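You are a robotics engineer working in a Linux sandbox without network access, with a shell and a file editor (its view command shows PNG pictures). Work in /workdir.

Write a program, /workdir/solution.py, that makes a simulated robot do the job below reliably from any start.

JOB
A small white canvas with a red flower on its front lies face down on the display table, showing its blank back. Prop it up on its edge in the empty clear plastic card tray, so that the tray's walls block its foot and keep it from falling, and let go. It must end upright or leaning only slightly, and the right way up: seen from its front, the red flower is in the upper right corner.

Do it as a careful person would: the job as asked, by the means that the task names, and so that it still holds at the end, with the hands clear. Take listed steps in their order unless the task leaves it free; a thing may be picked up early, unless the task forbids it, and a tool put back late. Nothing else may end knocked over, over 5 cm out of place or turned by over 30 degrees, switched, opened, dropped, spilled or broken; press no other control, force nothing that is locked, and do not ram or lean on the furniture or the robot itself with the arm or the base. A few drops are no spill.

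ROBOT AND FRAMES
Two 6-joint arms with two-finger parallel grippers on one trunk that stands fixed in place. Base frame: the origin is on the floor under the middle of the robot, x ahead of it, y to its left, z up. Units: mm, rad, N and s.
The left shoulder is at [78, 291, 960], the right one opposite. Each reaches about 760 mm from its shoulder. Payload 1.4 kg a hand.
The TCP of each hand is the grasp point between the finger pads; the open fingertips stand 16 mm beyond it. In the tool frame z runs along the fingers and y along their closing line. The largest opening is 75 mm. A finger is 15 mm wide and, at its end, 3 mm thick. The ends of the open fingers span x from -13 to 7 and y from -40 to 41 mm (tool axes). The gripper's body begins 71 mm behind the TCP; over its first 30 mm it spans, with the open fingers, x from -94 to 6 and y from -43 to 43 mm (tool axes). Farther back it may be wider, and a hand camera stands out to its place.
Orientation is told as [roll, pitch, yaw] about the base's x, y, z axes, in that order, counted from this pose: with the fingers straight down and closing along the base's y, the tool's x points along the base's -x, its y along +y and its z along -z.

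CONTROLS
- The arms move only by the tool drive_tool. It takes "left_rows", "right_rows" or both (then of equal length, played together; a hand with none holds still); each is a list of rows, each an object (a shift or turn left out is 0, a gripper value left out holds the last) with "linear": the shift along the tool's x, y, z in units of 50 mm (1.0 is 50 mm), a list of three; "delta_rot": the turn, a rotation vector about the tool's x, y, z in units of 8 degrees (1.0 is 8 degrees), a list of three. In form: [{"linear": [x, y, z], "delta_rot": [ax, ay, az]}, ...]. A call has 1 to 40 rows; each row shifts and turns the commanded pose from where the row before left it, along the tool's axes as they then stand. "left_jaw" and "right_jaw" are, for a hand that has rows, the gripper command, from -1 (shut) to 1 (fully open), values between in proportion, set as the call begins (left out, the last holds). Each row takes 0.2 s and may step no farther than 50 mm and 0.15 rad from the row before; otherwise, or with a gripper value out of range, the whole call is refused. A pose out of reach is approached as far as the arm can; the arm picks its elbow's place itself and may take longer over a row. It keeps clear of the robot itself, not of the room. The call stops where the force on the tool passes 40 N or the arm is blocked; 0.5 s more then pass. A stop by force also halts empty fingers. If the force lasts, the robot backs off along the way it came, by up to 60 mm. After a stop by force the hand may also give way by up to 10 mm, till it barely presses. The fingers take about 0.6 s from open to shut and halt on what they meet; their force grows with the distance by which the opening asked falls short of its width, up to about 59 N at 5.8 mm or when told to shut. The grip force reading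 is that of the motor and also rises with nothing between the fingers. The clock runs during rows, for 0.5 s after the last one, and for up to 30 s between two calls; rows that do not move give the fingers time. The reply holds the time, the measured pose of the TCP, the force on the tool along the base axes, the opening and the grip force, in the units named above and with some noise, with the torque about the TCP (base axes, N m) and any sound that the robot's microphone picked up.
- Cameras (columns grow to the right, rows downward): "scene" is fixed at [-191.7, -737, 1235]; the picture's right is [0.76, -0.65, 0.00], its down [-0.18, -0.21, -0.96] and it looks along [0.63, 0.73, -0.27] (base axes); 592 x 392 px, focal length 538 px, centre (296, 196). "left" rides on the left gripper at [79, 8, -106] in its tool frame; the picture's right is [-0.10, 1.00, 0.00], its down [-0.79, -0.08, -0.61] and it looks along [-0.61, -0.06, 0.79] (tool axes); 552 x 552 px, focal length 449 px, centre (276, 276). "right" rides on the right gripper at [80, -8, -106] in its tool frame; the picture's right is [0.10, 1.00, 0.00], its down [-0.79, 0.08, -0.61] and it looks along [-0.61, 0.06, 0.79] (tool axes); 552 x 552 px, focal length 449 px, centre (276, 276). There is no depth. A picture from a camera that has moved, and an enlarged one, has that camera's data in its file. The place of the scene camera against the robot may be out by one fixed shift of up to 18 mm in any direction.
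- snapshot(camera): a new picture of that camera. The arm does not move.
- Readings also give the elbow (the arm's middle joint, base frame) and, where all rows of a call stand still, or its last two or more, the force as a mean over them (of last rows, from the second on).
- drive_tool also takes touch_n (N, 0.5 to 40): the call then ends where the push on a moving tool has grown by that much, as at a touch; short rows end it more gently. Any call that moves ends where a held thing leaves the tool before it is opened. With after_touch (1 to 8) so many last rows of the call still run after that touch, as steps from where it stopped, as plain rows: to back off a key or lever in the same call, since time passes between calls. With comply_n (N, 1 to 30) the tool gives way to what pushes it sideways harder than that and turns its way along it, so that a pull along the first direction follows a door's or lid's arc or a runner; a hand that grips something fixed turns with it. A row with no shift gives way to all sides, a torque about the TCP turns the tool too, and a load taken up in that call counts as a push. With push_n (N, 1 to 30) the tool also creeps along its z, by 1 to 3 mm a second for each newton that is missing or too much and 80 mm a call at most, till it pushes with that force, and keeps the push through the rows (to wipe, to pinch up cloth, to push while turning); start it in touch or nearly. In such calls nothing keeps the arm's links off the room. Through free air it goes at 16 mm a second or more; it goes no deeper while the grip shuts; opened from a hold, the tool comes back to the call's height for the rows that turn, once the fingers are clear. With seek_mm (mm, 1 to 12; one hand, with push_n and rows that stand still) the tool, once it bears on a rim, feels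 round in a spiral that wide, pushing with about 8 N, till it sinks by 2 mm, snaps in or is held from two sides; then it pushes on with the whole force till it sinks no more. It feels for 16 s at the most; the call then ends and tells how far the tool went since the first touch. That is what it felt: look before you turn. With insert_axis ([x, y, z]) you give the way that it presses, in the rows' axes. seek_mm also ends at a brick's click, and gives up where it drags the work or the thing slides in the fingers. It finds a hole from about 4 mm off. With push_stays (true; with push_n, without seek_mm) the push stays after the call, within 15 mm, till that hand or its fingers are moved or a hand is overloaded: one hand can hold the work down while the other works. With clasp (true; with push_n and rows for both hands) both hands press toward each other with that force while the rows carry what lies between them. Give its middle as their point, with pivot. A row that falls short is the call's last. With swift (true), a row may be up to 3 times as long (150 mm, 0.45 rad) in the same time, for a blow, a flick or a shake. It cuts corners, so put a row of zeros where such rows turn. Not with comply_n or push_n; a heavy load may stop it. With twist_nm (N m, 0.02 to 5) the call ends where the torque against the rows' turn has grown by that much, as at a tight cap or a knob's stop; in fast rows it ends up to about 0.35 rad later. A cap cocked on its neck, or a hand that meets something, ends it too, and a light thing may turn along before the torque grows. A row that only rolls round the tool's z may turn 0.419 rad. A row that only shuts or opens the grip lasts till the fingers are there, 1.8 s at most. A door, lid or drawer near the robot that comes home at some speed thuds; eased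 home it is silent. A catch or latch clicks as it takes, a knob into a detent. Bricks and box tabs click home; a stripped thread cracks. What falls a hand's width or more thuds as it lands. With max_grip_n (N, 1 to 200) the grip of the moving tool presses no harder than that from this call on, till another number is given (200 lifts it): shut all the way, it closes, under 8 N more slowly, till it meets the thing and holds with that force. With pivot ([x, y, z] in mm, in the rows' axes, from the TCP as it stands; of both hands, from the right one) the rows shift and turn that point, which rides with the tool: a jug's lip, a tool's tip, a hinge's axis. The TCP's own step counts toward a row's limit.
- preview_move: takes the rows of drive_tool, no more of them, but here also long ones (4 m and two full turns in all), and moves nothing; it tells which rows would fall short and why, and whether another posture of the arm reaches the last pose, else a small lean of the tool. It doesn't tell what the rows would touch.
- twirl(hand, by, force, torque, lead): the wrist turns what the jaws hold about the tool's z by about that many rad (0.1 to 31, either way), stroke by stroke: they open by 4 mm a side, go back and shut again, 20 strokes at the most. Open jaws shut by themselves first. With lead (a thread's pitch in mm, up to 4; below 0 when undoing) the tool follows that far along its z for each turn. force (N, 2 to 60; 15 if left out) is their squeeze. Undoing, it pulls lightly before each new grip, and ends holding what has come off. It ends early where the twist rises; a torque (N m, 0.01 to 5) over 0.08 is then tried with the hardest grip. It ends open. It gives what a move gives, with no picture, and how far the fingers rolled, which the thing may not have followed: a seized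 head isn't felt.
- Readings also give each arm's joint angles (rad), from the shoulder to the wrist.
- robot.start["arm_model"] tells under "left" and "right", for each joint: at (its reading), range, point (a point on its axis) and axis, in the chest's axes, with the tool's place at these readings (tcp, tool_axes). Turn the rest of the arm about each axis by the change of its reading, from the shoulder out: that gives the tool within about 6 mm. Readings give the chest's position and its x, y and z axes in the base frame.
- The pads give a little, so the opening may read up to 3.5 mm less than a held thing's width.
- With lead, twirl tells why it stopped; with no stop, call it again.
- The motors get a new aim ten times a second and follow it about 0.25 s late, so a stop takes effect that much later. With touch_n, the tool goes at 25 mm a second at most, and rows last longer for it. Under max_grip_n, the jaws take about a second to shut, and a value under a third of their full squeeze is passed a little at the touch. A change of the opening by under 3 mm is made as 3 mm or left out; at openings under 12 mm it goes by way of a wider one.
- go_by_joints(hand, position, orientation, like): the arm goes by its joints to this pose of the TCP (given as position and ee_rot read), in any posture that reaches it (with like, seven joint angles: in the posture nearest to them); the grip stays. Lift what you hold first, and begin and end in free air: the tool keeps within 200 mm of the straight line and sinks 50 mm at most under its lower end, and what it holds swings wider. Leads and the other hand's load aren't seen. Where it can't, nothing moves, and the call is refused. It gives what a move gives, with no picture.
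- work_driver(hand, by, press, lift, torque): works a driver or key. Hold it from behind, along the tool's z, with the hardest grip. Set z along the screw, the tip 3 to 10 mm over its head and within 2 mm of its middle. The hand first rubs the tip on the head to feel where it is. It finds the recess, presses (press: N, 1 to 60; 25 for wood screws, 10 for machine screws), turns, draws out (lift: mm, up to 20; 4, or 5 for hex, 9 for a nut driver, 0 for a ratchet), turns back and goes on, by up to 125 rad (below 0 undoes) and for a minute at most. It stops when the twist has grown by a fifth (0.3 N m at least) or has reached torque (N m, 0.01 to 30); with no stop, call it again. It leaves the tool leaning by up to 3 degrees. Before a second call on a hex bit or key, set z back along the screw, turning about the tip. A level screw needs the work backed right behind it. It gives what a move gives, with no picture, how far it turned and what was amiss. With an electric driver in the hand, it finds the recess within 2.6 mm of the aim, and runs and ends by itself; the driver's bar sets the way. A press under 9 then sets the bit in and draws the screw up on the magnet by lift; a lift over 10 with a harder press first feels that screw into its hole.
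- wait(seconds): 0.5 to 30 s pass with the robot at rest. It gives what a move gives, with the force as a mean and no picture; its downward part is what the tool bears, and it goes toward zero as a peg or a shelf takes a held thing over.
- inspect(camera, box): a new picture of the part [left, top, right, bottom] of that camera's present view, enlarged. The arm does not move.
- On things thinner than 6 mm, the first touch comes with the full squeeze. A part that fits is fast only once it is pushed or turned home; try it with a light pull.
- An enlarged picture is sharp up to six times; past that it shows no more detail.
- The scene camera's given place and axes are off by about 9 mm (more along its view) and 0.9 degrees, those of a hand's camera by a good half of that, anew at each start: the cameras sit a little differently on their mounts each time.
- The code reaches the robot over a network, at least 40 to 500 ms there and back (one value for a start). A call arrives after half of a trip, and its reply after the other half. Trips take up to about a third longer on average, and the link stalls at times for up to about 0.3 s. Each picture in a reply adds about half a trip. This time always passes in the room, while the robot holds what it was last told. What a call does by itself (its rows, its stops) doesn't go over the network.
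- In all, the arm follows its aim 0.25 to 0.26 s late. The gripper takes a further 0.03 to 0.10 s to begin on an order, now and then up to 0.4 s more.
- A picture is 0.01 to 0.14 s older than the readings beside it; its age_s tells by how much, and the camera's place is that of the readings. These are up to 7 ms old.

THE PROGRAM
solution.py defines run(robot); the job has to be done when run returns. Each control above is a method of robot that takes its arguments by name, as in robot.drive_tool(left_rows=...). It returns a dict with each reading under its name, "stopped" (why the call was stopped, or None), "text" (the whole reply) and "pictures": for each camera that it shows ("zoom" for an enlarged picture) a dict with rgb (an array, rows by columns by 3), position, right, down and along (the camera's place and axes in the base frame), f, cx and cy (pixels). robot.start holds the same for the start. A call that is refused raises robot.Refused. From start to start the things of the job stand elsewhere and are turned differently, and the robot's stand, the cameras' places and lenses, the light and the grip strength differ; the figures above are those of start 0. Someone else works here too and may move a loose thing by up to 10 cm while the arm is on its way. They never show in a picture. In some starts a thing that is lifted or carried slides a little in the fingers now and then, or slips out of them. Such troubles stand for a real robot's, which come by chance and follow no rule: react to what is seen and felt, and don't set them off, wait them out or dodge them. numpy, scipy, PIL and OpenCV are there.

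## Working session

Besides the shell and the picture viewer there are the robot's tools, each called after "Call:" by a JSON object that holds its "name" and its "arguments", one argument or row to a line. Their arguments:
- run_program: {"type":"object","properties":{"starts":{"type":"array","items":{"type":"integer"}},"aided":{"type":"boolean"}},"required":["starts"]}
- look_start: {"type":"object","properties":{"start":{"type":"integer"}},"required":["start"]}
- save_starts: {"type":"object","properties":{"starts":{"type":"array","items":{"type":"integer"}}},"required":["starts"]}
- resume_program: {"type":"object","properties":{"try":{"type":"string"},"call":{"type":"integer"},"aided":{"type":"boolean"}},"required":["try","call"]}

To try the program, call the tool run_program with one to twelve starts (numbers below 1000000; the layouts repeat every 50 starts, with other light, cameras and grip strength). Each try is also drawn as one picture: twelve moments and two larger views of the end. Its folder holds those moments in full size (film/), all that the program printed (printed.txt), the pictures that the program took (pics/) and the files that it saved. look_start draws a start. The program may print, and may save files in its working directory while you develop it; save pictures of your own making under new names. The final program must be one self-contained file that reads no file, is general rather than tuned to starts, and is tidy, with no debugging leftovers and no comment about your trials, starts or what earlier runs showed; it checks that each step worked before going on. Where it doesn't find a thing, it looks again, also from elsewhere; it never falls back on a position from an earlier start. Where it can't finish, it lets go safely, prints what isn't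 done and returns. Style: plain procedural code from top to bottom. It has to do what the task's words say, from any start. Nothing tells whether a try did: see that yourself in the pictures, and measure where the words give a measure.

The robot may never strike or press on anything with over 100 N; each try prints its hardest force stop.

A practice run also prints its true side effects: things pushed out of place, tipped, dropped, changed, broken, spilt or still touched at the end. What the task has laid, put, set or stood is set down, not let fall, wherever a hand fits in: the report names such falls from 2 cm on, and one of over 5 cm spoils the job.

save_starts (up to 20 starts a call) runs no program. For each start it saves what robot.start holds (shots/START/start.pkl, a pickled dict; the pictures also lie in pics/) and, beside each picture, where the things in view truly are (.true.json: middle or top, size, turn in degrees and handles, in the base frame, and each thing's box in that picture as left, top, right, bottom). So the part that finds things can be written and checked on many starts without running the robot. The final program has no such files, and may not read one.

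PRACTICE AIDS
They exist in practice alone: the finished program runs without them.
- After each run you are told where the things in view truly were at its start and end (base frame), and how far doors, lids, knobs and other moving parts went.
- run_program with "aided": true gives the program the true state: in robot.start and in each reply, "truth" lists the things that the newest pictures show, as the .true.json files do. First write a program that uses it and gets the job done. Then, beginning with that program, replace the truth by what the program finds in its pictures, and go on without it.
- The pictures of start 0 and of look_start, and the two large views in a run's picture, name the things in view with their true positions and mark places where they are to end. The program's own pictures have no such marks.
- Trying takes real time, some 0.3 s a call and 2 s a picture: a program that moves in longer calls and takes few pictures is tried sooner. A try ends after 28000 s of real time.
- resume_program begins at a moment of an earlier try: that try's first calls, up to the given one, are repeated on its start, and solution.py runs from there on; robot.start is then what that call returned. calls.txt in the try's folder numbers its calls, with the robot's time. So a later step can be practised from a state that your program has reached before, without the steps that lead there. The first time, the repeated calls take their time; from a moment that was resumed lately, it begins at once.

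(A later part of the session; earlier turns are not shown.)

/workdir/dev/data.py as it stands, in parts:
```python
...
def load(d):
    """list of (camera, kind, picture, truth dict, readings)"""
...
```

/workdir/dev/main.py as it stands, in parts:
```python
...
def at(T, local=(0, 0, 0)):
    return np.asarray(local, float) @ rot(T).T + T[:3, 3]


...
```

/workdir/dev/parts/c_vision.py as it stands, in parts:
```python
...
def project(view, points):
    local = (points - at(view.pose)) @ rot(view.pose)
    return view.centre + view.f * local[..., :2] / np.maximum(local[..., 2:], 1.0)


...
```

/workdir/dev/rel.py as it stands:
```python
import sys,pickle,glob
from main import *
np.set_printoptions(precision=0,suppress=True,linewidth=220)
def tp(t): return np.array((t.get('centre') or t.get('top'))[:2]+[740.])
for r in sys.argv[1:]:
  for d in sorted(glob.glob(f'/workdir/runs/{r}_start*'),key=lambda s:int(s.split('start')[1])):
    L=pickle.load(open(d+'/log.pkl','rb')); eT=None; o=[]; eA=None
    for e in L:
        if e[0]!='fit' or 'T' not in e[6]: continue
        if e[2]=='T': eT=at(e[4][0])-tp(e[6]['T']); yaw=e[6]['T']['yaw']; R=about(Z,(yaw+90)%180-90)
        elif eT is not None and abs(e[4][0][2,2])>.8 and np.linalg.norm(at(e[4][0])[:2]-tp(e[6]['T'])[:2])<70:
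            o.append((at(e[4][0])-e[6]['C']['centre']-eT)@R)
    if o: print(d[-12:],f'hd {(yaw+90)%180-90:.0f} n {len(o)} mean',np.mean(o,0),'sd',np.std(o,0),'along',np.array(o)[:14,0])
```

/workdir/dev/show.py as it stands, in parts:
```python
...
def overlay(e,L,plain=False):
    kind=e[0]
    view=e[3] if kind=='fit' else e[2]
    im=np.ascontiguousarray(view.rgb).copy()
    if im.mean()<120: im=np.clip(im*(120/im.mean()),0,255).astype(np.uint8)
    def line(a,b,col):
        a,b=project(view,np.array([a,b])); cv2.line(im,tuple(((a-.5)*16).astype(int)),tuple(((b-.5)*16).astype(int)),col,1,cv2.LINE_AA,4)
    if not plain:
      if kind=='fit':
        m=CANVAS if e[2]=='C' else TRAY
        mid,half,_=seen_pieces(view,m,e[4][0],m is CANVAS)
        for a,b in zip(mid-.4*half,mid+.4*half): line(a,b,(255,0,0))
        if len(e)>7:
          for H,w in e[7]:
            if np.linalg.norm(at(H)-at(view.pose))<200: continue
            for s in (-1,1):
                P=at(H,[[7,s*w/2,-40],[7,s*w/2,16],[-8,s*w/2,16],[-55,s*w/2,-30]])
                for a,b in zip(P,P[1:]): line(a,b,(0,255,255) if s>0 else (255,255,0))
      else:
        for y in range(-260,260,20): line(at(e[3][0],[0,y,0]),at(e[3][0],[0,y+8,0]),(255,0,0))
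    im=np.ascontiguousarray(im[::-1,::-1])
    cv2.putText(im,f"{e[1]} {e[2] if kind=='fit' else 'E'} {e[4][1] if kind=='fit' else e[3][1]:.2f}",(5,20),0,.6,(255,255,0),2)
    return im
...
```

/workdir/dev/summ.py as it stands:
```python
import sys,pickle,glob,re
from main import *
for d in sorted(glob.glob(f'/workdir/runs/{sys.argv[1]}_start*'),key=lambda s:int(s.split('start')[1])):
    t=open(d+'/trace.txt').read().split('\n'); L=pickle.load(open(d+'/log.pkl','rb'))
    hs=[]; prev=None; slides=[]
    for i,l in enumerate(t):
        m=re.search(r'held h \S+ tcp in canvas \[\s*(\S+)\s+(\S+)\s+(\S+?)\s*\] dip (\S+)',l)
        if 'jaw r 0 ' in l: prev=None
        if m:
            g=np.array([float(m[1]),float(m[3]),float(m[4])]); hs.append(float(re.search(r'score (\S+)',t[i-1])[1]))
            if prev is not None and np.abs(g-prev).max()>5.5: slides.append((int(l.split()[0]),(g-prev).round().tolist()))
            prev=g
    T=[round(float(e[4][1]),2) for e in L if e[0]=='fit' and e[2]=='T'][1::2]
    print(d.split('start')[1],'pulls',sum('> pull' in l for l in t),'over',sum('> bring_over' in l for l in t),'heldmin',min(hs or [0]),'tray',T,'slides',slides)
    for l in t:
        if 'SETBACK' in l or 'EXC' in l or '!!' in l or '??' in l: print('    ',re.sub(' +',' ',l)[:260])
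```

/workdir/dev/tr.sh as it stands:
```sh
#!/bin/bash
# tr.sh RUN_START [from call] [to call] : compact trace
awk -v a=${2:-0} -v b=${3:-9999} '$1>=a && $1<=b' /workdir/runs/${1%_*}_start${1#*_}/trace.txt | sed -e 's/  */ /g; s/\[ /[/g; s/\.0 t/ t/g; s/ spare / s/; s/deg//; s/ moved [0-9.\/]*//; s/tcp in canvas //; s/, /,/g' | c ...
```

Call:
{"name": "run_program", "arguments": {
  "starts": [4,6,7,16,33,34,35,21],
  "aided": true
}}

```text
start 4: the program ran to its end; ended at 154 s after 75 calls; force stops 0; side effects: none; picture: runs/026_start4/film.png
truly, at the start (base frame, mm): red flower canvas middle [643.0, 31.0, 752.0], turned 180.0 degrees; right card tray top [666.0, -102.0, 742.0], turned 145.0 degrees; right acrylic card tray middle [666.0, -102.0, 785.0], turned 145.0 degrees; contact card bundle middle [661.0, -239.0, 773.0], turned -104.0 degrees; black loop flower middle [664.0, -363.0, 836.0], turned -89.0 degrees; business card stand middle [661.0, -239.0, 760.0], turned -104.0 degrees; picture sign middle [714.0, -252.0, 826.0], turned -104.0 degrees
truly, at the end (base frame, mm): red flower canvas middle [674.0, -105.0, 804.0], turned 145.0 degrees; right card tray top [670.0, -105.0, 742.0], turned 145.0 degrees; right acrylic card tray middle [670.0, -105.0, 785.0], turned 145.0 degrees; contact card bundle middle [661.0, -239.0, 773.0], turned -104.0 degrees; picture sign middle [714.0, -252.0, 826.0], turned -104.0 degrees; business card stand middle [661.0, -239.0, 760.0], turned -104.0 degrees; workshop flyer pad middle [743.0, 202.0, 887.0], turned -95.0 degrees; clipboard middle [746.0, 202.0, 889.0], turned -95.0 degrees; wire easel middle [759.0, 201.0, 834.0], turned -95.0 degrees; clipboard clip middle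 [788.0, 199.0, 1015.0], turned to -1.1 degrees (shut -3.0, open 25.0); black loop flower middle [664.0, -363.0, 836.0], turned -89.0 degrees; ribbed blue vase middle [900.0, -106.0, 863.0], turned -90.0 degrees; white dahlia bouquet middle [888.0, -86.0, 988.0], turned -90.0 degrees; wire flower middle [630.0, 466.0, 771.0], turned -102.0 degrees; small clear bottle middle [684.0, -388.0, 789.0], turned -90.0 degrees; black pen middle [852.0, -275.0, 745.0], turned -72.0 degrees
truly, parts that move: clipboard clip turns from -3 (shut) to 25 (open) degrees: -1.1 at the start, -1.1 to -1.1 on the way, -1.1 at the end
Done: the canvas stands upright in the tray.

start 6: the program ran to its end; ended at 222 s after 100 calls; force stops 0; side effects: none; picture: runs/026_start6/film.png
truly, at the start (base frame, mm): red flower canvas middle [643.0, 81.0, 752.0], turned 180.0 degrees; right card tray top [686.0, -64.0, 742.0], turned -160.0 degrees; black loop flower middle [664.0, -313.0, 836.0], turned -89.0 degrees; contact card bundle middle [661.0, -189.0, 773.0], turned -104.0 degrees; business card stand middle [661.0, -189.0, 760.0], turned -104.0 degrees; picture sign middle [714.0, -202.0, 826.0], turned -104.0 degrees; right acrylic card tray middle [686.0, -64.0, 785.0], turned -160.0 degrees
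truly, at the end (base frame, mm): red flower canvas middle [690.0, -60.0, 804.0], turned -161.0 degrees; right card tray top [689.0, -65.0, 742.0], turned -162.0 degrees; black loop flower middle [664.0, -313.0, 836.0], turned -89.0 degrees; small clear bottle middle [684.0, -338.0, 789.0], turned -90.0 degrees; contact card bundle middle [661.0, -189.0, 773.0], turned -104.0 degrees; picture sign middle [714.0, -202.0, 826.0], turned -104.0 degrees; business card stand middle [661.0, -189.0, 760.0], turned -104.0 degrees; workshop flyer pad middle [743.0, 252.0, 887.0], turned -95.0 degrees; clipboard middle [746.0, 252.0, 889.0], turned -95.0 degrees; clipboard clip middle [788.0, 249.0, 1015.0], turned to -1.1 degrees (shut -3.0, open 25.0); mixed rose bunch middle [823.0, -316.0, 955.0], turned -90.0 degrees
truly, parts that move: clipboard clip turns from -3 (shut) to 25 (open) degrees: -1.1 at the start, -1.1 to -1.1 on the way, -1.1 at the end
Setback: the canvas was not seen upright in the tray.
Done: the canvas stands upright in the tray.

start 7: the program ran to its end; ended at 137 s after 66 calls; force stops 0; side effects: none; picture: runs/026_start7/film.png
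truly, at the start (base frame, mm): red flower canvas middle [593.0, 31.0, 752.0], turned 180.0 degrees; right card tray top [600.0, -105.0, 742.0], turned 144.0 degrees; contact card bundle middle [611.0, -239.0, 773.0], turned -104.0 degrees; right acrylic card tray middle [600.0, -105.0, 785.0], turned 144.0 degrees; picture sign middle [664.0, -252.0, 826.0], turned -104.0 degrees; business card stand middle [611.0, -239.0, 760.0], turned -104.0 degrees; workshop flyer pad middle [693.0, 202.0, 887.0], turned -95.0 degrees; clipboard middle [697.0, 202.0, 889.0], turned -95.0 degrees; small clear bottle middle [634.0, -388.0, 789.0], turned -90.0 degrees; clipboard clip middle [738.0, 199.0, 1015.0], turned to -1.1 degrees (shut -3.0, open 25.0); wire easel middle [709.0, 201.0, 834.0], turned -95.0 degrees
truly, at the end (base frame, mm): red flower canvas middle [606.0, -107.0, 804.0], turned 146.0 degrees; right card tray top [602.0, -108.0, 742.0], turned 146.0 degrees; right acrylic card tray middle [602.0, -108.0, 785.0], turned 146.0 degrees; contact card bundle middle [611.0, -239.0, 773.0], turned -104.0 degrees; picture sign middle [664.0, -252.0, 826.0], turned -104.0 degrees; business card stand middle [611.0, -239.0, 760.0], turned -104.0 degrees; workshop flyer pad middle [693.0, 202.0, 887.0], turned -95.0 degrees; clipboard middle [696.0, 202.0, 889.0], turned -95.0 degrees; black loop flower middle [614.0, -363.0, 836.0], turned -89.0 degrees; wire easel middle [709.0, 201.0, 834.0], turned -95.0 degrees; clipboard clip middle [738.0, 199.0, 1015.0], turned to -1.1 degrees (shut -3.0, open 25.0); ribbed blue vase middle [850.0, -106.0, 863.0], turned -90.0 degrees; white dahlia bouquet middle [838.0, -86.0, 988.0], turned -90.0 degrees; small clear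 bottle middle [634.0, -388.0, 789.0], turned -90.0 degrees; black pen middle [802.0, -275.0, 745.0], turned -72.0 degrees; mixed rose bunch middle [773.0, -366.0, 955.0], turned -90.0 degrees
truly, parts that move: clipboard clip turns from -3 (shut) to 25 (open) degrees: -1.1 at the start, -1.1 to -1.1 on the way, -1.1 at the end
Done: the canvas stands upright in the tray.

start 16: the program ran to its end; ended at 163 s after 78 calls; force stops 0; side effects: none; picture: runs/026_start16/film.png
truly, at the start (base frame, mm): red flower canvas middle [643.0, 81.0, 752.0], turned 180.0 degrees; right card tray top [679.0, -60.0, 742.0], turned -149.0 degrees; black loop flower middle [664.0, -313.0, 836.0], turned -89.0 degrees; contact card bundle middle [661.0, -189.0, 773.0], turned -104.0 degrees; business card stand middle [661.0, -189.0, 760.0], turned -104.0 degrees; picture sign middle [714.0, -202.0, 826.0], turned -104.0 degrees; right acrylic card tray middle [679.0, -60.0, 785.0], turned -149.0 degrees
truly, at the end (base frame, mm): red flower canvas middle [682.0, -60.0, 804.0], turned -149.0 degrees; right card tray top [680.0, -61.0, 742.0], turned -149.0 degrees; contact card bundle middle [661.0, -189.0, 773.0], turned -104.0 degrees; picture sign middle [714.0, -202.0, 826.0], turned -104.0 degrees; right acrylic card tray middle [680.0, -61.0, 785.0], turned -149.0 degrees; business card stand middle [661.0, -189.0, 760.0], turned -104.0 degrees; black loop flower middle [664.0, -313.0, 836.0], turned -89.0 degrees; small clear bottle middle [684.0, -338.0, 789.0], turned -90.0 degrees; workshop flyer pad middle [743.0, 252.0, 887.0], turned -95.0 degrees; clipboard middle [746.0, 252.0, 889.0], turned -95.0 degrees; clipboard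 clip middle [788.0, 249.0, 1015.0], turned to -1.1 degrees (shut -3.0, open 25.0); wire flower middle [680.0, 419.0, 762.0], turned -90.0 degrees; wire flower middle [630.0, 516.0, 771.0], turned -102.0 degrees; ribbed blue vase middle [900.0, -56.0, 863.0], turned -90.0 degrees; gold-necked bottle middle [826.0, -336.0, 869.0], turned -90.0 degrees; wire easel middle [759.0, 251.0, 834.0], turned -95.0 degrees
truly, parts that move: clipboard clip turns from -3 (shut) to 25 (open) degrees: -1.1 at the start, -1.1 to -1.1 on the way, -1.1 at the end
Done: the canvas stands upright in the tray.

start 33: the program ran to its end; ended at 371 s after 174 calls; force stops 0; side effects: none; picture: runs/026_start33/film.png
truly, at the start (base frame, mm): red flower canvas middle [642.0, -19.0, 752.0], turned -180.0 degrees; right card tray top [751.0, -110.0, 742.0], turned 1.0 degrees; contact card bundle middle [661.0, -289.0, 773.0], turned -104.0 degrees
truly, at the end (base frame, mm): red flower canvas middle [751.0, -111.0, 804.0], turned -179.0 degrees; right card tray top [749.0, -111.0, 742.0], turned 1.0 degrees; black loop flower middle [664.0, -413.0, 836.0], turned -89.0 degrees; contact card bundle middle [661.0, -289.0, 773.0], turned -104.0 degrees; picture sign middle [714.0, -302.0, 826.0], turned -104.0 degrees; business card stand middle [661.0, -289.0, 760.0], turned -104.0 degrees; wire flower middle [680.0, 319.0, 762.0], turned -90.0 degrees; small clear bottle middle [684.0, -438.0, 789.0], turned -90.0 degrees; potted scarlet roses middle [685.0, 509.0, 813.0], turned -90.0 degrees; workshop flyer pad middle [743.0, 152.0, 887.0], turned -95.0 degrees; clipboard middle [746.0, 152.0, 889.0], turned -95.0 degrees; mixed rose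 bunch middle [823.0, -416.0, 955.0], turned -90.0 degrees
truly, parts that move: clipboard clip turns from -3 (shut) to 25 (open) degrees: -1.1 at the start, -1.1 to -1.1 on the way, -1.1 at the end; card spinner carousel turns from 0 (shut) to 360 (open) degrees: 0 at the start, 0 to 0 on the way, 0 at the end
Setback: the canvas was not seen upright in the tray.
Setback: the canvas and the tray were not found.
Setback: the canvas and the tray were not found.
Setback: the canvas and the tray were not found.
Setback: the canvas and the tray were not found.
Not done: the canvas does not stand upright in the tray.

start 34: the program ran to its end; ended at 396 s after 184 calls; force stops 0; side effects: none; picture: runs/026_start34/film.png
truly, at the start (base frame, mm): red flower canvas middle [642.0, 31.0, 752.0], turned -180.0 degrees; right card tray top [751.0, -60.0, 742.0], turned 1.0 degrees; contact card bundle middle [662.0, -239.0, 773.0], turned -104.0 degrees; business card stand middle [662.0, -239.0, 760.0], turned -104.0 degrees; picture sign middle [714.0, -252.0, 826.0], turned -104.0 degrees
truly, at the end (base frame, mm): red flower canvas middle [750.0, -62.0, 804.0], turned -179.0 degrees; right card tray top [748.0, -60.0, 742.0], turned 1.0 degrees; black loop flower middle [664.0, -363.0, 836.0], turned -89.0 degrees; wire flower middle [630.0, 466.0, 771.0], turned -102.0 degrees; wire flower middle [680.0, 369.0, 762.0], turned -90.0 degrees; contact card bundle middle [662.0, -239.0, 773.0], turned -104.0 degrees; small clear bottle middle [684.0, -388.0, 789.0], turned -90.0 degrees; picture sign middle [714.0, -252.0, 826.0], turned -104.0 degrees; workshop flyer pad middle [743.0, 203.0, 887.0], turned -95.0 degrees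; clipboard middle [746.0, 202.0, 889.0], turned -95.0 degrees; business card stand middle [662.0, -239.0, 760.0], turned -104.0 degrees; clipboard clip middle [788.0, 199.0, 1015.0], turned to -1.1 degrees (shut -3.0, open 25.0); potted scarlet roses middle [685.0, 559.0, 813.0], turned -90.0 degrees
truly, parts that move: clipboard clip turns from -3 (shut) to 25 (open) degrees: -1.1 at the start, -1.1 to -1.1 on the way, -1.1 at the end; card spinner carousel turns from 0 (shut) to 360 (open) degrees: 0 at the start, 0 to 0 on the way, 0 at the end
Setback: the canvas was not seen upright in the tray.
Setback: the canvas and the tray were not found.
Setback: the canvas and the tray were not found.
Setback: the canvas and the tray were not found.
Setback: the canvas and the tray were not found.
Not done: the canvas does not stand upright in the tray.

start 35: the program ran to its end; ended at 202 s after 96 calls; force stops 0; side effects: none; picture: runs/026_start35/film.png
truly, at the start (base frame, mm): red flower canvas middle [592.0, 81.0, 752.0], turned -180.0 degrees; right card tray top [701.0, -10.0, 742.0], turned 1.0 degrees; black loop flower middle [614.0, -313.0, 836.0], turned -89.0 degrees; contact card bundle middle [611.0, -189.0, 773.0], turned -104.0 degrees; workshop flyer pad middle [693.0, 252.0, 887.0], turned -95.0 degrees; clipboard middle [697.0, 252.0, 889.0], turned -95.0 degrees; picture sign middle [664.0, -202.0, 826.0], turned -104.0 degrees; business card stand middle [611.0, -189.0, 760.0], turned -104.0 degrees; clipboard clip middle [738.0, 249.0, 1015.0], turned to -1.1 degrees (shut -3.0, open 25.0); wire easel middle [709.0, 251.0, 834.0], turned -95.0 degrees; wire flower middle [630.0, 419.0, 762.0], turned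 -90.0 degrees; small clear bottle middle [634.0, -338.0, 789.0], turned -90.0 degrees
truly, at the end (base frame, mm): red flower canvas middle [704.0, -14.0, 804.0], turned 180.0 degrees; right card tray top [701.0, -11.0, 742.0], turned 0.0 degrees; black loop flower middle [614.0, -313.0, 836.0], turned -89.0 degrees; small clear bottle middle [634.0, -338.0, 789.0], turned -90.0 degrees; workshop flyer pad middle [693.0, 252.0, 887.0], turned -95.0 degrees; clipboard middle [696.0, 252.0, 889.0], turned -95.0 degrees; wire flower middle [580.0, 516.0, 771.0], turned -102.0 degrees; contact card bundle middle [611.0, -189.0, 773.0], turned -104.0 degrees; picture sign middle [664.0, -202.0, 826.0], turned -104.0 degrees; wire flower middle [630.0, 419.0, 762.0], turned -90.0 degrees; business card stand middle [611.0, -189.0, 760.0], turned -104.0 degrees; clipboard clip middle [738.0, 249.0, 1015.0], turned to -1.1 degrees (shut -3.0, open 25.0); mixed rose bunch middle [773.0, -316.0, 955.0], turned -90.0 degrees; wire easel middle [709.0, 251.0, 834.0], turned -95.0 degrees; potted scarlet roses middle [635.0, 609.0, 813.0], turned -90.0 degrees; gold-necked bottle middle [776.0, -336.0, 869.0], turned -90.0 degrees
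truly, parts that move: clipboard clip turns from -3 (shut) to 25 (open) degrees: -1.1 at the start, -1.1 to -1.1 on the way, -1.1 at the end
Setback: the canvas was not seen upright in the tray.
Done: the canvas stands upright in the tray.

start 21: the program ran to its end; ended at 283 s after 131 calls; force stops 0; side effects: none; picture: runs/026_start21/film.png
truly, at the start (base frame, mm): red flower canvas middle [593.0, 31.0, 752.0], turned 180.0 degrees; right card tray top [634.0, -110.0, 742.0], turned 151.0 degrees; contact card bundle middle [611.0, -239.0, 773.0], turned -104.0 degrees; black loop flower middle [614.0, -363.0, 836.0], turned -89.0 degrees; right acrylic card tray middle [634.0, -110.0, 785.0], turned 151.0 degrees; picture sign middle [664.0, -252.0, 826.0], turned -104.0 degrees; business card stand middle [611.0, -239.0, 760.0], turned -104.0 degrees; workshop flyer pad middle [693.0, 202.0, 887.0], turned -95.0 degrees; clipboard middle [697.0, 202.0, 889.0], turned -95.0 degrees; clipboard clip middle [738.0, 199.0, 1015.0], turned to -1.1 degrees (shut -3.0, open 25.0); wire easel middle [709.0, 201.0, 834.0], turned -95.0 degrees
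truly, at the end (base frame, mm): red flower canvas middle [593.0, 66.0, 801.0], turned -172.0 degrees; right card tray top [632.0, -108.0, 742.0], turned 151.0 degrees; black loop flower middle [614.0, -363.0, 836.0], turned -89.0 degrees; contact card bundle middle [611.0, -239.0, 773.0], turned -104.0 degrees; wire flower middle [580.0, 466.0, 771.0], turned -102.0 degrees; picture sign middle [664.0, -252.0, 826.0], turned -104.0 degrees; small clear bottle middle [634.0, -388.0, 789.0], turned -90.0 degrees; business card stand middle [611.0, -239.0, 760.0], turned -104.0 degrees; wire flower middle [630.0, 369.0, 762.0], turned -90.0 degrees; workshop flyer pad middle [693.0, 202.0, 887.0], turned -95.0 degrees; clipboard middle [696.0, 202.0, 889.0], turned -95.0 degrees; clipboard clip middle [738.0, 199.0, 1015.0], turned to -1.1 degrees (shut -3.0, open 25.0); mixed rose bunch middle [773.0, -366.0, 955.0], turned -90.0 degrees; right acrylic card tray middle [632.0, -108.0, 785.0], turned 151.0 degrees; wire easel middle [709.0, 201.0, 834.0], turned -95.0 degrees; gold-necked bottle middle [776.0, -386.0, 869.0], turned -90.0 degrees
truly, parts that move: clipboard clip turns from -3 (shut) to 25 (open) degrees: -1.1 at the start, -1.1 to -1.1 on the way, -1.1 at the end
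Setback: the canvas was not seen in the hand.
Setback: the canvas was not where it had been seen.
Setback: the canvas was not where it had been seen.
Setback: the canvas was not where it had been seen.
Setback: the canvas was not where it had been seen.
Not done: the canvas does not stand upright in the tray.
```

```bash
cd /workdir/dev; python summ.py 026; python rel.py 026
```

```text
4 pulls 2 over 1 heldmin 1.17 tray [0.98, 1.22, 1.18, 0.78] slides []
6 pulls 2 over 1 heldmin 1.82 tray [1.17, 1.11, 1.05, 0.81, 0.57, 0.7, 0.31, 1.04] slides []
      76 159.9 SETBACK the canvas was not seen upright in the tray ['do_job', 'check_result'] C=[690, -60, 804] y-161.0 t0 T=[689, -65, 785] y-162.0 t0
7 pulls 1 over 1 heldmin 1.59 tray [1.35, 1.1, 1.09, 0.87] slides [(44, [0.0, -8.0, 0.0])]
16 pulls 2 over 1 heldmin 1.07 tray [1.42, 1.12, 1.13, 1.03] slides [(56, [-18.0, -1.0, 1.0])]
21 pulls 2 over 2 heldmin 0.93 tray [1.25, 0.86, 1.12, 1.11, 1.07, 1.31, 1.31, 1.32, 1.28] slides [(72, [-23.0, 22.0, -0.0]), (74, [-6.0, 7.0, -3.0]), (76, [-13.0, 3.0, -6.0])]
      78 164.9 SETBACK the canvas was not seen in the hand ['do_job', 'set_into_tray', 'hold_at', 'see_held'] C=[599, -50, 969] y159.0 t16 T=[632, -108, 785] y151.0 t0
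      94 205.2 SETBACK the canvas was not where it had been seen ['do_job', 'start_watching', 'find_again'] C=[593, 66, 801] y-172.0 t0 T=[632, -108, 785] y151.0 t0
     105 228.3 SETBACK the canvas was not where it had been seen ['do_job', 'start_watching', 'find_again'] C=[593, 66, 801] y-172.0 t0 T=[632, -108, 785] y151.0 t0
     116 251.6 SETBACK the canvas was not where it had been seen ['do_job', 'start_watching', 'find_again'] C=[593, 66, 801] y-172.0 t0 T=[632, -108, 785] y151.0 t0
     127 274.8 SETBACK the canvas was not where it had been seen ['do_job', 'start_watching', 'find_again'] C=[593, 66, 801] y-172.0 t0 T=[632, -108, 785] y151.0 t0
33 pulls 2 over 1 heldmin 1.89 tray [0.74, 0.93, 1.31, 1.29, 0.59, 0.59, 0.86, 0.56, 0.81, 0.58, 0.86, 0.59, 0.84] slides []
      79 160.9 SETBACK the canvas was not seen upright in the tray ['do_job', 'check_result'] C=[751, -111, 804] y-179.0 t0 T=[749, -111, 785] y1.0 t0
     104 222.2 SETBACK the canvas and the tray were not found ['do_job', 'survey'] C=[751, -111, 804] y-179.0 t0 T=[749, -111, 742] y1.0 tNone
     126 270.3 SETBACK the canvas and the tray were not found ['do_job', 'survey'] C=[751, -111, 804] y-179.0 t0 T=[749, -111, 742] y1.0 tNone
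     148 318.4 SETBACK the canvas and the tray were not found ['do_job', 'survey'] C=[751, -111, 804] y-179.0 t0 T=[749, -111, 742] y1.0 tNone
     170 366.6 SETBACK the canvas and the tray were not found ['do_job', 'survey'] C=[751, -111, 804] y-179.0 t0 T=[749, -111, 742] y1.0 tNone
34 pulls 2 over 1 heldmin 1.74 tray [0.79, 1.12, 1.08, 1.02, 0.61, 0.66, 0.82, 0.55, 0.58, 0.39, 0.77, 0.77, 0.71, 0.54, 0.25, 0.77, 0.86, 0.34, 0.55, 0.74, 0.76, 0.53, 0.25] slides [(60, [-4.0, 3.0, -6.0])]
      79 159.1 SETBACK the canvas was not seen upright in the tray ['do_job', 'check_result'] C=[750, -62, 804] y-179.0 t0 T=[748, -60, 785] y1.0 t0
     107 228.3 SETBACK the canvas and the tray were not found ['do_job', 'survey'] C=[750, -62, 804] y-179.0 t0 T=[748, -60, 742] y1.0 tNone
     132 285.6 SETBACK the canvas and the tray were not found ['do_job', 'survey'] C=[750, -62, 804] y-179.0 t0 T=[748, -60, 742] y1.0 tNone
     156 339.2 SETBACK the canvas and the tray were not found ['do_job', 'survey'] C=[750, -62, 804] y-179.0 t0 T=[748, -60, 742] y1.0 tNone
     180 391.1 SETBACK the canvas and the tray were not found ['do_job', 'survey'] C=[750, -62, 804] y-179.0 t0 T=[748, -60, 742] y1.0 tNone
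35 pulls 3 over 1 heldmin 1.68 tray [1.28, 1.24, 1.22, 0.39, 1.0] slides []
      84 172.1 SETBACK the canvas was not seen upright in the tray ['do_job', 'check_result'] C=[704, -14, 804] y180.0 t0 T=[701, -11, 785] y0.0 t0
s/026_start4 hd -35 n 8 mean [-8.  3.  4.] sd [2. 2. 1.] along [ -4. -10.  -8.  -9.  -9.  -7.  -7.  -8.]
s/026_start6 hd 18 n 13 mean [-6.  3.  4.] sd [17.  8. 12.] along [ -1.   1.   2.   2.   1.   1.   1.   1.  -0. -18.  -0. -60.  -2.]
s/026_start7 hd -34 n 7 mean [-6.  3.  3.] sd [0. 1. 1.] along [-6. -5. -6. -5. -6. -6. -5.]
/026_start16 hd 31 n 8 mean [-1.  7.  2.] sd [1. 1. 1.] along [-4. -2. -1. -1. -1. -1. -1. -1.]
/026_start21 hd -29 n 11 mean [ 11. -15. -13.] sd [24. 25. 21.] along [-13.  -6.  -7.  -6. -10.  -9.  17.  18.  25.  42.  65.]
/026_start33 hd 1 n 13 mean [ 5. -1. -1.] sd [9. 9. 3.] along [ 3.  2.  3.  2.  2. 10.  2.  4. -3.  3. -3.  2. 32.]
/026_start34 hd 1 n 18 mean [-4.  3.  2.] sd [46. 51. 11.] along [  3.   3.   2.   3.   3.  63.  -4. -85. 124.   2. -38. -45.   3. -74.]
/026_start35 hd 0 n 7 mean [ 3. -2. -1.] sd [7. 3. 1.] along [-0. -0. -1.  1. -0. -0. 19.]
```

```bash
cd /workdir/dev; ./tr.sh 026_21 38 96 | cut -c1-140; python show.py 026_21 54 61 63 65 72 76 -s
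```

```text
 38 88.8 jaw r 0 -> 24.4 C=[569,29,752] y-177 t90
 39 89.9 > stand_up
 40 96.7 go r [570.3 47.2 859. ] err [-0.8 -1.1 -3.6] 0.5 s30 w24.4 C=[593,43,819] y-176 t1
 41 96.7 FIT C [600.1 52.2 817.4 hx6.5 upz+ t0.9] score 1.84 | C=[594,43,819] y-176 t1 T=[634,-110,785] y151 t0
 41 96.7 held h 15.4 [-31.7 0. 37.5] dip 8.0 corr [-6.2 -0.7 3.8] [16. 6.5 -3.9]
 41 96.7 flower [600.1 52.2 817.4 hx6.5 upz+ t0.5]
 42 99.8 go r [576.6 47.7 850.5] err [0.3 -0.8 0.4] 0.2 s29 w24.4 C=[602,40,817] y-178 t0
 43 99.8 FIT C [608.9 49.9 815.4 hx4.8 upz+ t0.0] score 1.97 | C=[603,40,817] y-178 t0 T=[634,-110,785] y151 t0
 43 99.8 held h 14.1 [-31.9 0. 35.7] dip 8.2 corr [-6.2 -0.7 4. ] [16. 6.9 -3.9]
 43 99.8 > set_down
 44 103.2 go r [576.4 47.7 832.7] err [-0.1 1.7 3.3] 0.5 s29 w24.4 C=[603,41,801] y-178 t0
 45 103.2 FIT C [608.4 51.1 799.4 hx4.5 upz+ t0.0] score 1.96 | C=[603,41,801] y-178 t0 T=[634,-110,785] y151 t0
 45 103.2 held h -1.7 [-32.1 0. 36.6] dip 8.0 corr [-6.3 -0.7 3.5] [16.1 5.9 -3.9]
 45 103.2 > shift_grip
 46 106.3 jaw r 52 -> 51.5 C=[603,41,801] y-178 t0
 47 109.2 go r [589.5 49.6 830. ] err [-0.5 -0.8 -2.7] 0.5 s24 w51.5 C=[603,41,801] y-178 t0
 48 111.6 jaw r 0 -> 24.6 C=[603,41,801] y-178 t0
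 49 112.7 > set_into_tray
 50 116.1 go r [588.6 49. 947.5] err [0.9 -0.2 -4.1] 0.4 s20 w24.6 C=[603,42,917] y-178 t0
 51 116.1 FIT C [609.7 51.1 915.5 hx5.0 upz+ t0.0] score 1.85 | C=[603,42,918] y-178 t0 T=[634,-110,785] y151 t0
 51 116.1 held h 114.1 [-20.5 0.2 27.8] dip 25.4 corr [-6.4 -0.7 4. ] [16. 6.7 -3.9]
 51 116.1 > bring_over_tray
 51 116.1 > plan_placing
 51 116.1 chose (1,0,0,0)
 52 121.2 go r [609.1 -99.2 948.9] err [1.7 2.1 0.6] 0.8 s14 w24.6 C=[616,-121,926] y144 t4
 53 121.2 FIT C [627.1 -108.8 923.6 hx-34.1 upz+ t3.9] score 1.68 | C=[616,-121,926] y144 t4 T=[634,-110,785] y151 t0
 53 121.2 held h 118.7 [-21.9 0.2 24.3] dip 21.5 corr [-7.2 -0. 2.9] [16. 6.6 -3.9]
 54 121.2 > find_tray
 54 121.2 FIT T [647.6 -105.4 732.8 hx153.0 upz+ t0.4] score 0.86 | C=[616,-121,926] y144 t4 T=[634,-110,785] y151 t0
 55 121.2 FIT T [647.5 -105.2 732.7 hx152.8 upz+ t0.1] score 1.12 | C=[616,-121,926] y144 t4 T=[634,-110,785] y151 t0
 55 121.2 > plan_placing
 55 121.2 chose (1,0,0,0)
 56 127.5 go r [606.4 -78.3 945.3] err [0.6 1.2 0.2] 0.3 s20 w24.4 C=[617,-102,921] y151 t1
 57 127.5 FIT C [627.5 -89.8 918.7 hx-27.9 upz+ t0.0] score 1.88 | C=[617,-102,921] y151 t1 T=[634,-110,785] y151 t0
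 57 127.5 held h 117.5 [-24.1 0.2 26.8] dip 21.6 corr [-7.2 -0. 2.3] [15.3 5.3 -3.9]
 58 127.5 > find_tray
 58 127.5 FIT T [650.8 -111.4 729.3 hx153.3 upz+ t0.3] score 0.94 | C=[617,-102,921] y151 t1 T=[634,-110,785] y151 t0
 59 127.5 FIT T [648.8 -107.4 731.0 hx152.9 upz+ t0.1] score 1.11 | C=[617,-102,921] y151 t1 T=[634,-110,785] y151 t0
 60 132.5 go r [604.8 -79. 947.8] err [0.6 0.8 -0. ] 0.1 s20 w24.4 C=[616,-101,924] y151 t1
 61 132.5 FIT C [627.7 -90.5 921.0 hx-27.0 upz+ t0.0] score 1.88 | C=[616,-101,924] y151 t1 T=[634,-110,785] y151 t0
 61 132.5 held h 119.6 [-25.4 0.2 26.9] dip 22.1 corr [-7.2 -0. 2.3] [15. 4.7 -3.9]
 62 136.1 go r [603.6 -78.4 903.9] err [-1.5 1.2 1.7] 0.2 s22 w24.4 C=[614,-100,884] y151 t1
 63 137.8 go r [619.7 -86.6 903.9] err [-1. 0.7 0.3] 0.5 s25 w24.4 C=[635,-110,887] y151 t13
 64 137.8 FIT C [647.1 -100.6 883.1 hx-27.5 upz+ t11.4] score 1.88 | C=[635,-110,887] y151 t13 T=[634,-110,785] y151 t0
 64 137.8 held h 72.4 [-27.1 0.2 27. ] dip 22.0 corr [-7. -0.1 1.6] [15.1 4.9 -3.9]
 65 144.5 go r [618.2 -85.8 868. ] err [0.4 -1.5 0.2] 0.5 s22 w24.4 C=[629,-107,846] y152 t1
 66 144.5 FIT C [636.0 -98.6 840.4 hx-31.7 upz+ t4.5] score 1.36 | C=[629,-107,846] y152 t1 T=[632,-108,785] y151 t0
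 66 144.5 held h 34.7 [-22.8 0.2 26.1] dip 16.8 corr [-5.3 -0.7 -2.9] [14.6 3.9 -3.9]
 66 144.5 > bring_over_tray
 66 144.5 > plan_placing
 66 144.5 chose (1,0,0,0)
 67 149.6 go r [605.9 -79.6 947.1] err [0.8 -1.4 -1.3] 0.1 s24 w24.4 C=[622,-101,924] y157 t7
 68 149.6 FIT C [628.7 -94.9 916.6 hx-29.0 upz+ t3.0] score 1.02 | C=[622,-101,924] y157 t7 T=[632,-108,785] y151 t0
 68 149.6 held h 112 [-24.1 0.2 30.7] dip 20.2 corr [-4. -1.3 -4.7] [13.6 2. -3.9]
 69 149.6 > find_tray
 69 149.6 FIT T [647.2 -107.2 729.7 hx153.5 upz+ t0.5] score 0.96 | C=[622,-101,925] y157 t7 T=[632,-108,785] y151 t0
 70 149.6 FIT T [646.1 -105.4 730.3 hx153.4 upz+ t0.2] score 1.07 | C=[622,-101,925] y157 t7 T=[632,-108,785] y151 t0
 71 155.0 go r [603.7 -78.4 951.7] err [-0.6 0. -0.7] 0.3 s23 w24.4 C=[618,-93,928] y159 t4
 72 155.0 FIT C [637.9 -114.6 898.5 hx-24.9 upz+ t0.0] score 1.00 | C=[618,-93,928] y159 t4 T=[632,-108,785] y151 t0
 72 155.0 held h 97.2 [-47.3 0.4 52.6] dip 20.1 corr [-4. -1.4 -2.8] [5.4 -14. -3.9]
 73 158.4 go r [583.1 -67.8 973.6] err [0.7 1. -0. ] 0.3 s19 w24.4 C=[607,-68,952] y158 t4
 74 158.4 FIT C [626.6 -91.6 910.7 hx-26.6 upz+ t4.4] score 0.96 | C=[607,-68,952] y158 t4 T=[632,-108,785] y151 t0
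 74 158.4 held h 105.9 [-53. 0.5 59.8] dip 16.9 corr [-0.4 -3.1 -3.4] [2.5 -19.8 -4. ]
 75 161.6 go r [578.1 -65.2 980.8] err [1. 2.2 2.6] 0.8 s19 w24.4 C=[607,-60,963] y159 t9
 76 161.6 FIT C [630.6 -92.7 913.4 hx-24.9 upz+ t6.5] score 0.93 | C=[607,-60,963] y159 t9 T=[632,-108,785] y151 t0
 76 161.6 held h 106.4 [-66.4 0.6 63.2] dip 10.8 corr [2.2 -4.3 -2.4] [-1.4 -27.6 -4.2]
 77 164.9 go r [566.1 -59.1 984.2] err [-0. 0.2 0.1] 0.2 s20 w24.4 C=[599,-50,969] y159 t16
 78 164.9 FIT C [631.2 -101.0 904.4 hx-26.5 upz+ t2.1] score 0.69 | C=[599,-50,969] y159 t16 T=[632,-108,785] y151 t0
 78 164.9 SETBACK the canvas was not seen in the hand ['do_job','set_into_tray','hold_at','see_held'] C=[599,-50,969] y159 t16 T=[632,-108,7
 78 164.9 > let_go
 79 169.5 go r [542. 45.6 984.4] err [-0.9 -2.4 -4.3] 0.9 s23 w24.4 C=[578,69,960] y-171 t13
 80 174.2 go r [542. 45.6 859.2] err [-1.8 -0.4 0. ] 0.3 s27 w24.4 C=[577,71,839] y-171 t13
 80 174.2 > release
 81 175.5 jaw r 42 -> 41.6 C=[593,67,801] y-172 t1
 82 178.3 go r [486.3 41.3 904.9] err [-0.2 -2.7 -2.4] 0.5 s29 w41.6 C=[593,66,801] y-172 t0
 83 180.0 go r [442.3 38.2 928.6] err [-0.9 -1.6 -2.6] 0.8 s26 w41.6 C=[593,66,801] y-172 t0
 84 181.3 jaw r 75 -> 74.6 C=[593,66,801] y-172 t0
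 85 185.2 go r [380. -350. 1000.] err [-1. -0.5 0.7] 0.4 s22 w74.6 C=[593,66,801] y-172 t0
 85 185.2 > let_go
 86 186.4 jaw l 75 -> 74.8 C=[593,66,801] y-172 t0
 87 189.7 go l [380. 350. 1000.] err [1.9 -0.9 0.8] 0.7 s25 w74.8 C=[593,66,801] y-172 t0
 87 189.7 > do_job
 87 189.7 > survey
 88 191.0 go l [380. 350. 1000.] err [-1.2 -0.4 0. ] 0.2 s25 w74.8 C=[593,66,801] y-172 t0
 89 193.8 go r [448.8 -131.2 989.5] err [-1.5 -1.7 0.6] 0.6 s14 w74.6 C=[593,66,801] y-172 t0
 90 193.8 FIT C [712.7 117.4 756.8 hx-146.2 upy- t1.0] score 0.83 | C=[593,66,801] y-172 t0 T=[632,-108,785] y151 t0
 90 193.8 FIT C [629.9 36.2 824.8 hx1.1 upz+ t6.6] score 1.83 | C=[593,66,801] y-172 t0 T=[632,-108,785] y151 t0
 90 193.8 level [612.8 24.8 801.0 hx1.2 upz+ t0.0] tilt [-1.6 1.1 -2.3] offset [-1.4 -27.6 -0.9]
 90 193.8 EDGE [568.6 20.0 740.0 hx-6.0 upz+ t0.0] inset 43.5
 90 193.8 > find_tray
 90 193.8 FIT T [631.1 -154.1 740.7 hx144.3 upz+ t1.1] score 0.90 | C=[593,66,801] y-172 t0 T=[632,-108,785] y151 t0
 91 193.8 FIT T [630.7 -154.2 740.6 hx144.5 upz+ t1.1] score 1.31 | C=[593,66,801] y-172 t0 T=[632,-108,785] y151 t0
 91 193.8 flower None
 92 201.9 go r [380. -350. 1000.] err [0.3 -0.5 1.6] 0.7 s29 w74.6 C=[593,66,801] y-172 t0
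 92 201.9 > start_watching
 93 205.2 go l [443.1 254.8 1004.3] err [-3. 0.1 -2.8] 0.9 s24 w74.8 C=[593,66,801] y-172 t0
 94 205.2 FIT C [505.0 32.7 807.5 hx30.2 upz+ t3.5] score 0.80 | C=[593,66,801] y-172 t0 T=[632,-108,785] y151 t0
 94 205.2 SETBACK the canvas was not where it had been seen ['do_job','start_watching','find_again'] C=[593,66,801] y-172 t0 T=[632,-108,785
 94 205.2 > let_go
 95 207.1 jaw r 75 -> 74.6 C=[593,66,801] y-172 t0
 96 208.4 go r [380. -350. 1000.] err [-0.1 -0.2 -0.4] 0.3 s29 w74.6 C=[593,66,801] y-172 t0
 96 208.4 > let_goTraceback (most recent call last):
  File "/workdir/dev/show.py", line 33, in <module>
    ims.append(overlay(es[-1],L,a.endswith('p')))
                       ~~^^^^
IndexError: list index out of range
```

View /tmp/a.png

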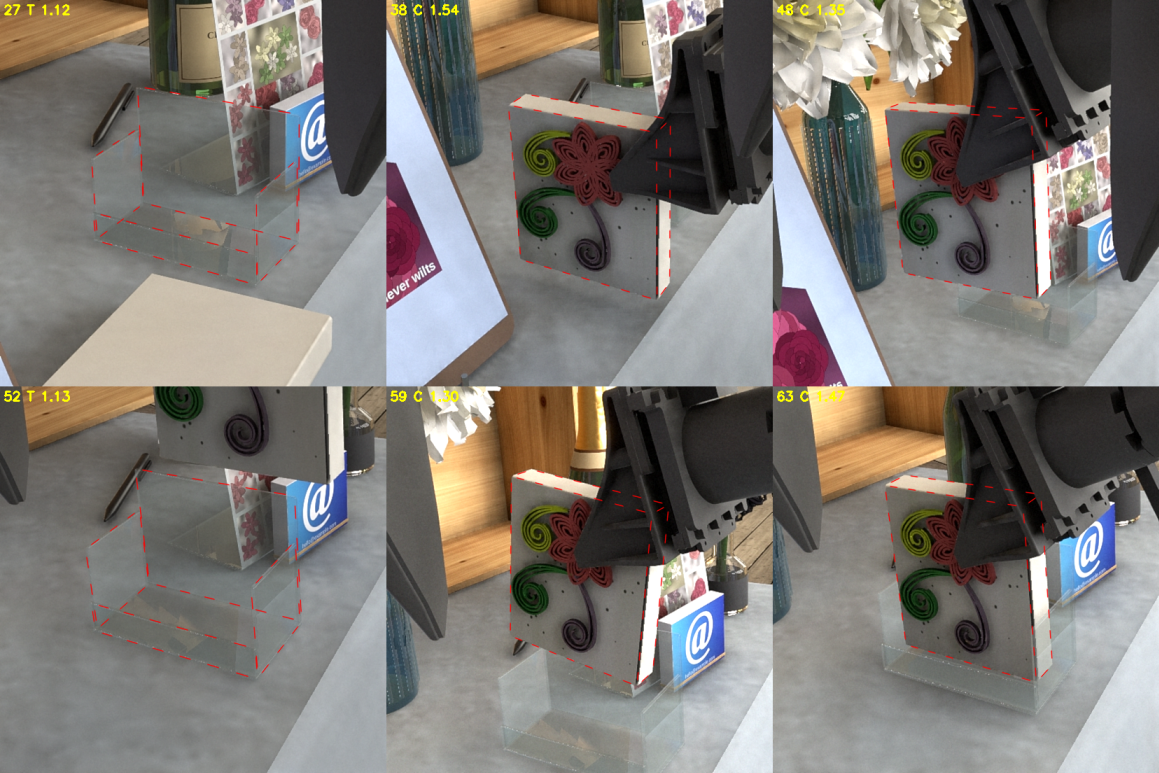

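```bash
cd /workdir/dev; python - <<'E'
s=open('show.py').read()
s=s.replace("      else:\n        for y in","        if len(e)>8 and e[8] is not None: cv2.polylines(im,[cv2.convexHull(project(view,e[8]).astype(np.int32))],True,(0,255,255),1)\n      else:\n        for y in")
open('show.py','w').write(s)
E
python show.py 026_21 T55 64 66 68 72 94 -s; ./tr.sh 026_21 22 32 | cut -c1-140
```

```text
 22 56.2 go l [621. 48.4 826.9] err [0. -0.2 -1.8] 0.3 s20 w0.0 C=[569,29,752] y-177 t90
 23 57.9 jaw l 75 -> 74.8 C=[569,29,752] y-177 t90
 23 57.9 > look_from_near
 24 60.7 go l [458.6 46.3 844.8] err [2.1 2.7 1. ] 0.2 s29 w74.8 C=[569,29,752] y-177 t90
 25 60.7 FIT C [567.3 35.0 752.7 hx-175.9 upy- t0.1] score 2.00 | C=[569,29,752] y-177 t90 T=[634,-110,785] y151 t0
 25 60.7 level [567.2 35.1 752.5 hx4.1 upy- t0.0] tilt [2.5 -2.1 0. ] offset [0. 0. -1.4]
 25 60.7 EDGE [547.9 34.6 740.0 hx1.5 upz+ t0.0] inset 19.4
 25 60.7 > start_watching
 26 66.6 go l [438.5 281.5 1005.9] err [-0.5 0.9 0.6] 0.2 s20 w74.8 C=[569,29,752] y-177 t90
 27 66.6 FIT C [580.1 32.2 756.3 hx4.5 upy- t1.2] score 1.97 | C=[569,29,752] y-177 t90 T=[634,-110,785] y151 t0
 28 66.6 FIT C [579.8 32.1 756.1 hx4.6 upy- t1.2] score 2.00 | C=[569,29,752] y-177 t90 T=[634,-110,785] y151 t0
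 28 66.6 level [578.6 37.3 752.5 hx4.6 upy- t0.0] tilt [3.7 -1.8 -0. ] offset [0. 0. 0.8]
 28 66.6 > find_tray
 28 66.6 FIT T [651.9 -106.7 737.9 hx-26.3 upz+ t0.7] score 0.64 | C=[569,29,752] y-177 t90 T=[634,-110,785] y151 t0
 29 66.6 FIT T [653.5 -109.1 735.4 hx-27.0 upz+ t0.7] score 0.86 | C=[569,29,752] y-177 t90 T=[634,-110,785] y151 t0
 29 66.6 > plan_placing
 29 66.6 chose (1,0,0,0)
 29 66.6 > pick_up
 29 66.6 chose 10
 29 66.6 > take_bearings
 30 76.3 go r [454.2 17.9 827.5] err [-1.1 0.4 0.1] 0.1 s8 w75.0 C=[569,29,752] y-177 t90
 31 76.3 FIT C [563.2 34.9 758.3 hx2.6 upy- t4.4] score 1.69 | C=[569,29,752] y-177 t90 T=[634,-110,785] y151 t0
 32 76.3 FIT C [577.6 37.2 751.4 hx4.6 upy- t0.1] score 2.00 | C=[569,29,752] y-177 t90 T=[634,-110,785] y151 t0
```

View /tmp/a.png

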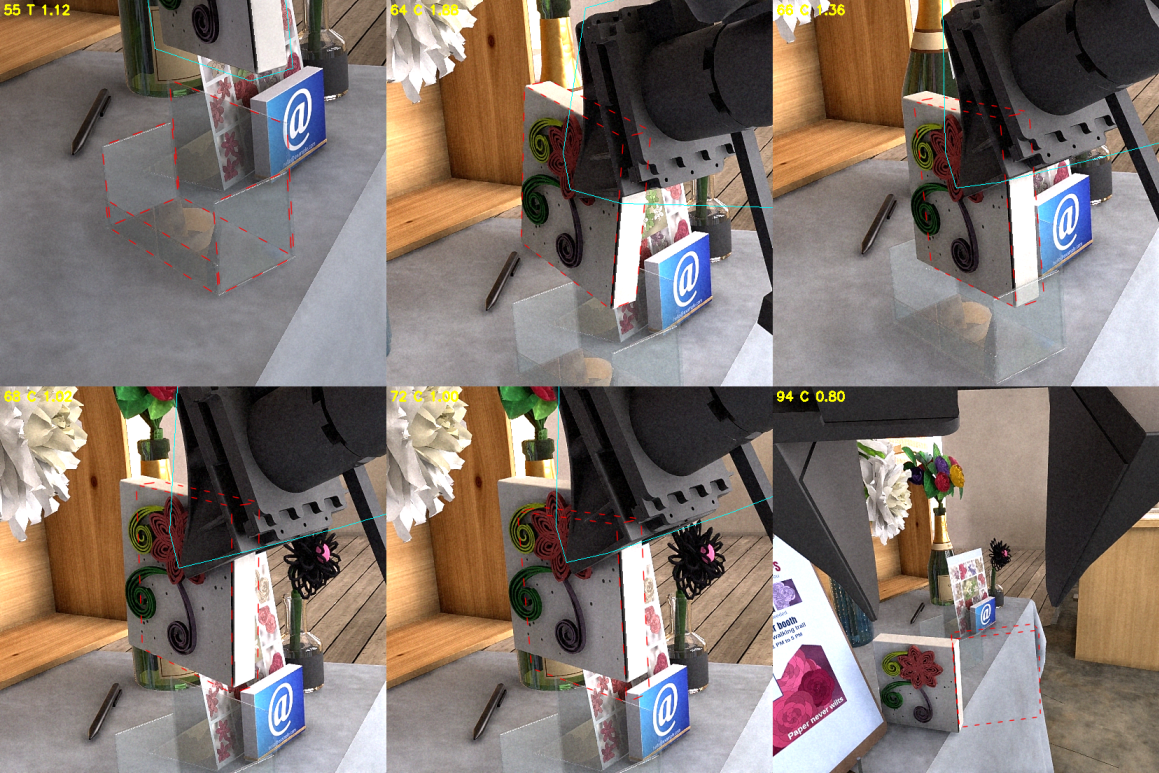

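```bash
cd /workdir/dev; cat > h1.py <<'E'
# held fits: residuals vs truth
import sys,pickle,glob
from main import *
np.set_printoptions(precision=0,suppress=True,linewidth=220)
for r in sys.argv[1:]:
  for d in sorted(glob.glob(f'/workdir/runs/{r}_start*'),key=lambda s:int(s.split('start')[1])):
    L=pickle.load(open(d+'/log.pkl','rb'))
    H=[e for e in L if e[0]=='fit' and e[2]=='C' and len(e)>8 and e[8] is not None]
    if not H: continue
    E=np.array([at(e[4][0])-e[6]['C']['centre'] for e in H]); m=np.median(E,0)
    print(d.split('/')[-1],m,' '.join(f"{e[1]}:{e[4][1]:.2f}/{np.linalg.norm(x-m):.0f}" for e,x in zip(H,E)))
E
python h1.py 026
```

```text
026_start4 [-8. -8. -0.] 41:1.93/3 43:1.96/4 45:1.93/3 51:1.46/6 53:1.17/5 57:1.74/2 59:1.70/0 63:1.54/1 65:1.86/1 67:1.86/3 69:1.82/3
026_start6 [-2. -1. -2.] 41:1.96/1 43:1.91/1 45:1.97/1 51:1.87/2 53:1.85/1 57:1.85/1 60:1.94/1 62:1.95/0 64:1.82/1 66:1.93/1 68:1.86/2 70:1.95/2
026_start7 [ 0. 10. -2.] 32:1.77/2 34:1.92/3 36:1.93/2 42:1.59/3 44:1.73/1 51:1.64/1 54:1.62/0 56:1.69/1 58:1.83/1 60:1.70/2
026_start16 [14.  7.  1.] 43:1.76/4 46:1.93/4 48:1.91/4 54:1.07/16 56:1.88/1 60:1.80/1 63:1.75/1 66:1.74/1 68:1.88/1 70:1.89/1 72:1.85/2
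026_start21 [11.  9. -3.] 41:1.84/5 43:1.97/5 45:1.96/6 51:1.85/4 53:1.68/3 57:1.88/3 61:1.88/2 64:1.88/1 66:1.36/5 68:1.02/6 72:1.00/41 74:0.96/51 76:0.93/64 78:0.69/88
026_start33 [12.  5. -3.] 48:1.90/3 50:1.92/2 52:1.95/2 58:1.89/3 60:1.96/0 64:1.90/1 67:1.97/2 69:1.93/3 71:1.98/4 73:1.98/4
026_start34 [17.  6.  0.] 48:1.84/4 50:1.74/5 52:1.91/4 58:1.77/5 60:1.94/1 64:1.87/2 67:1.94/2 69:1.88/2 71:1.91/2 73:1.94/3
026_start35 [-11.  -6.   2.] 50:1.68/3 52:1.84/3 54:1.87/3 60:1.87/3 62:1.93/3 66:1.88/2 69:1.91/4 72:1.92/4 74:1.88/2 76:1.89/5 78:1.93/4
```

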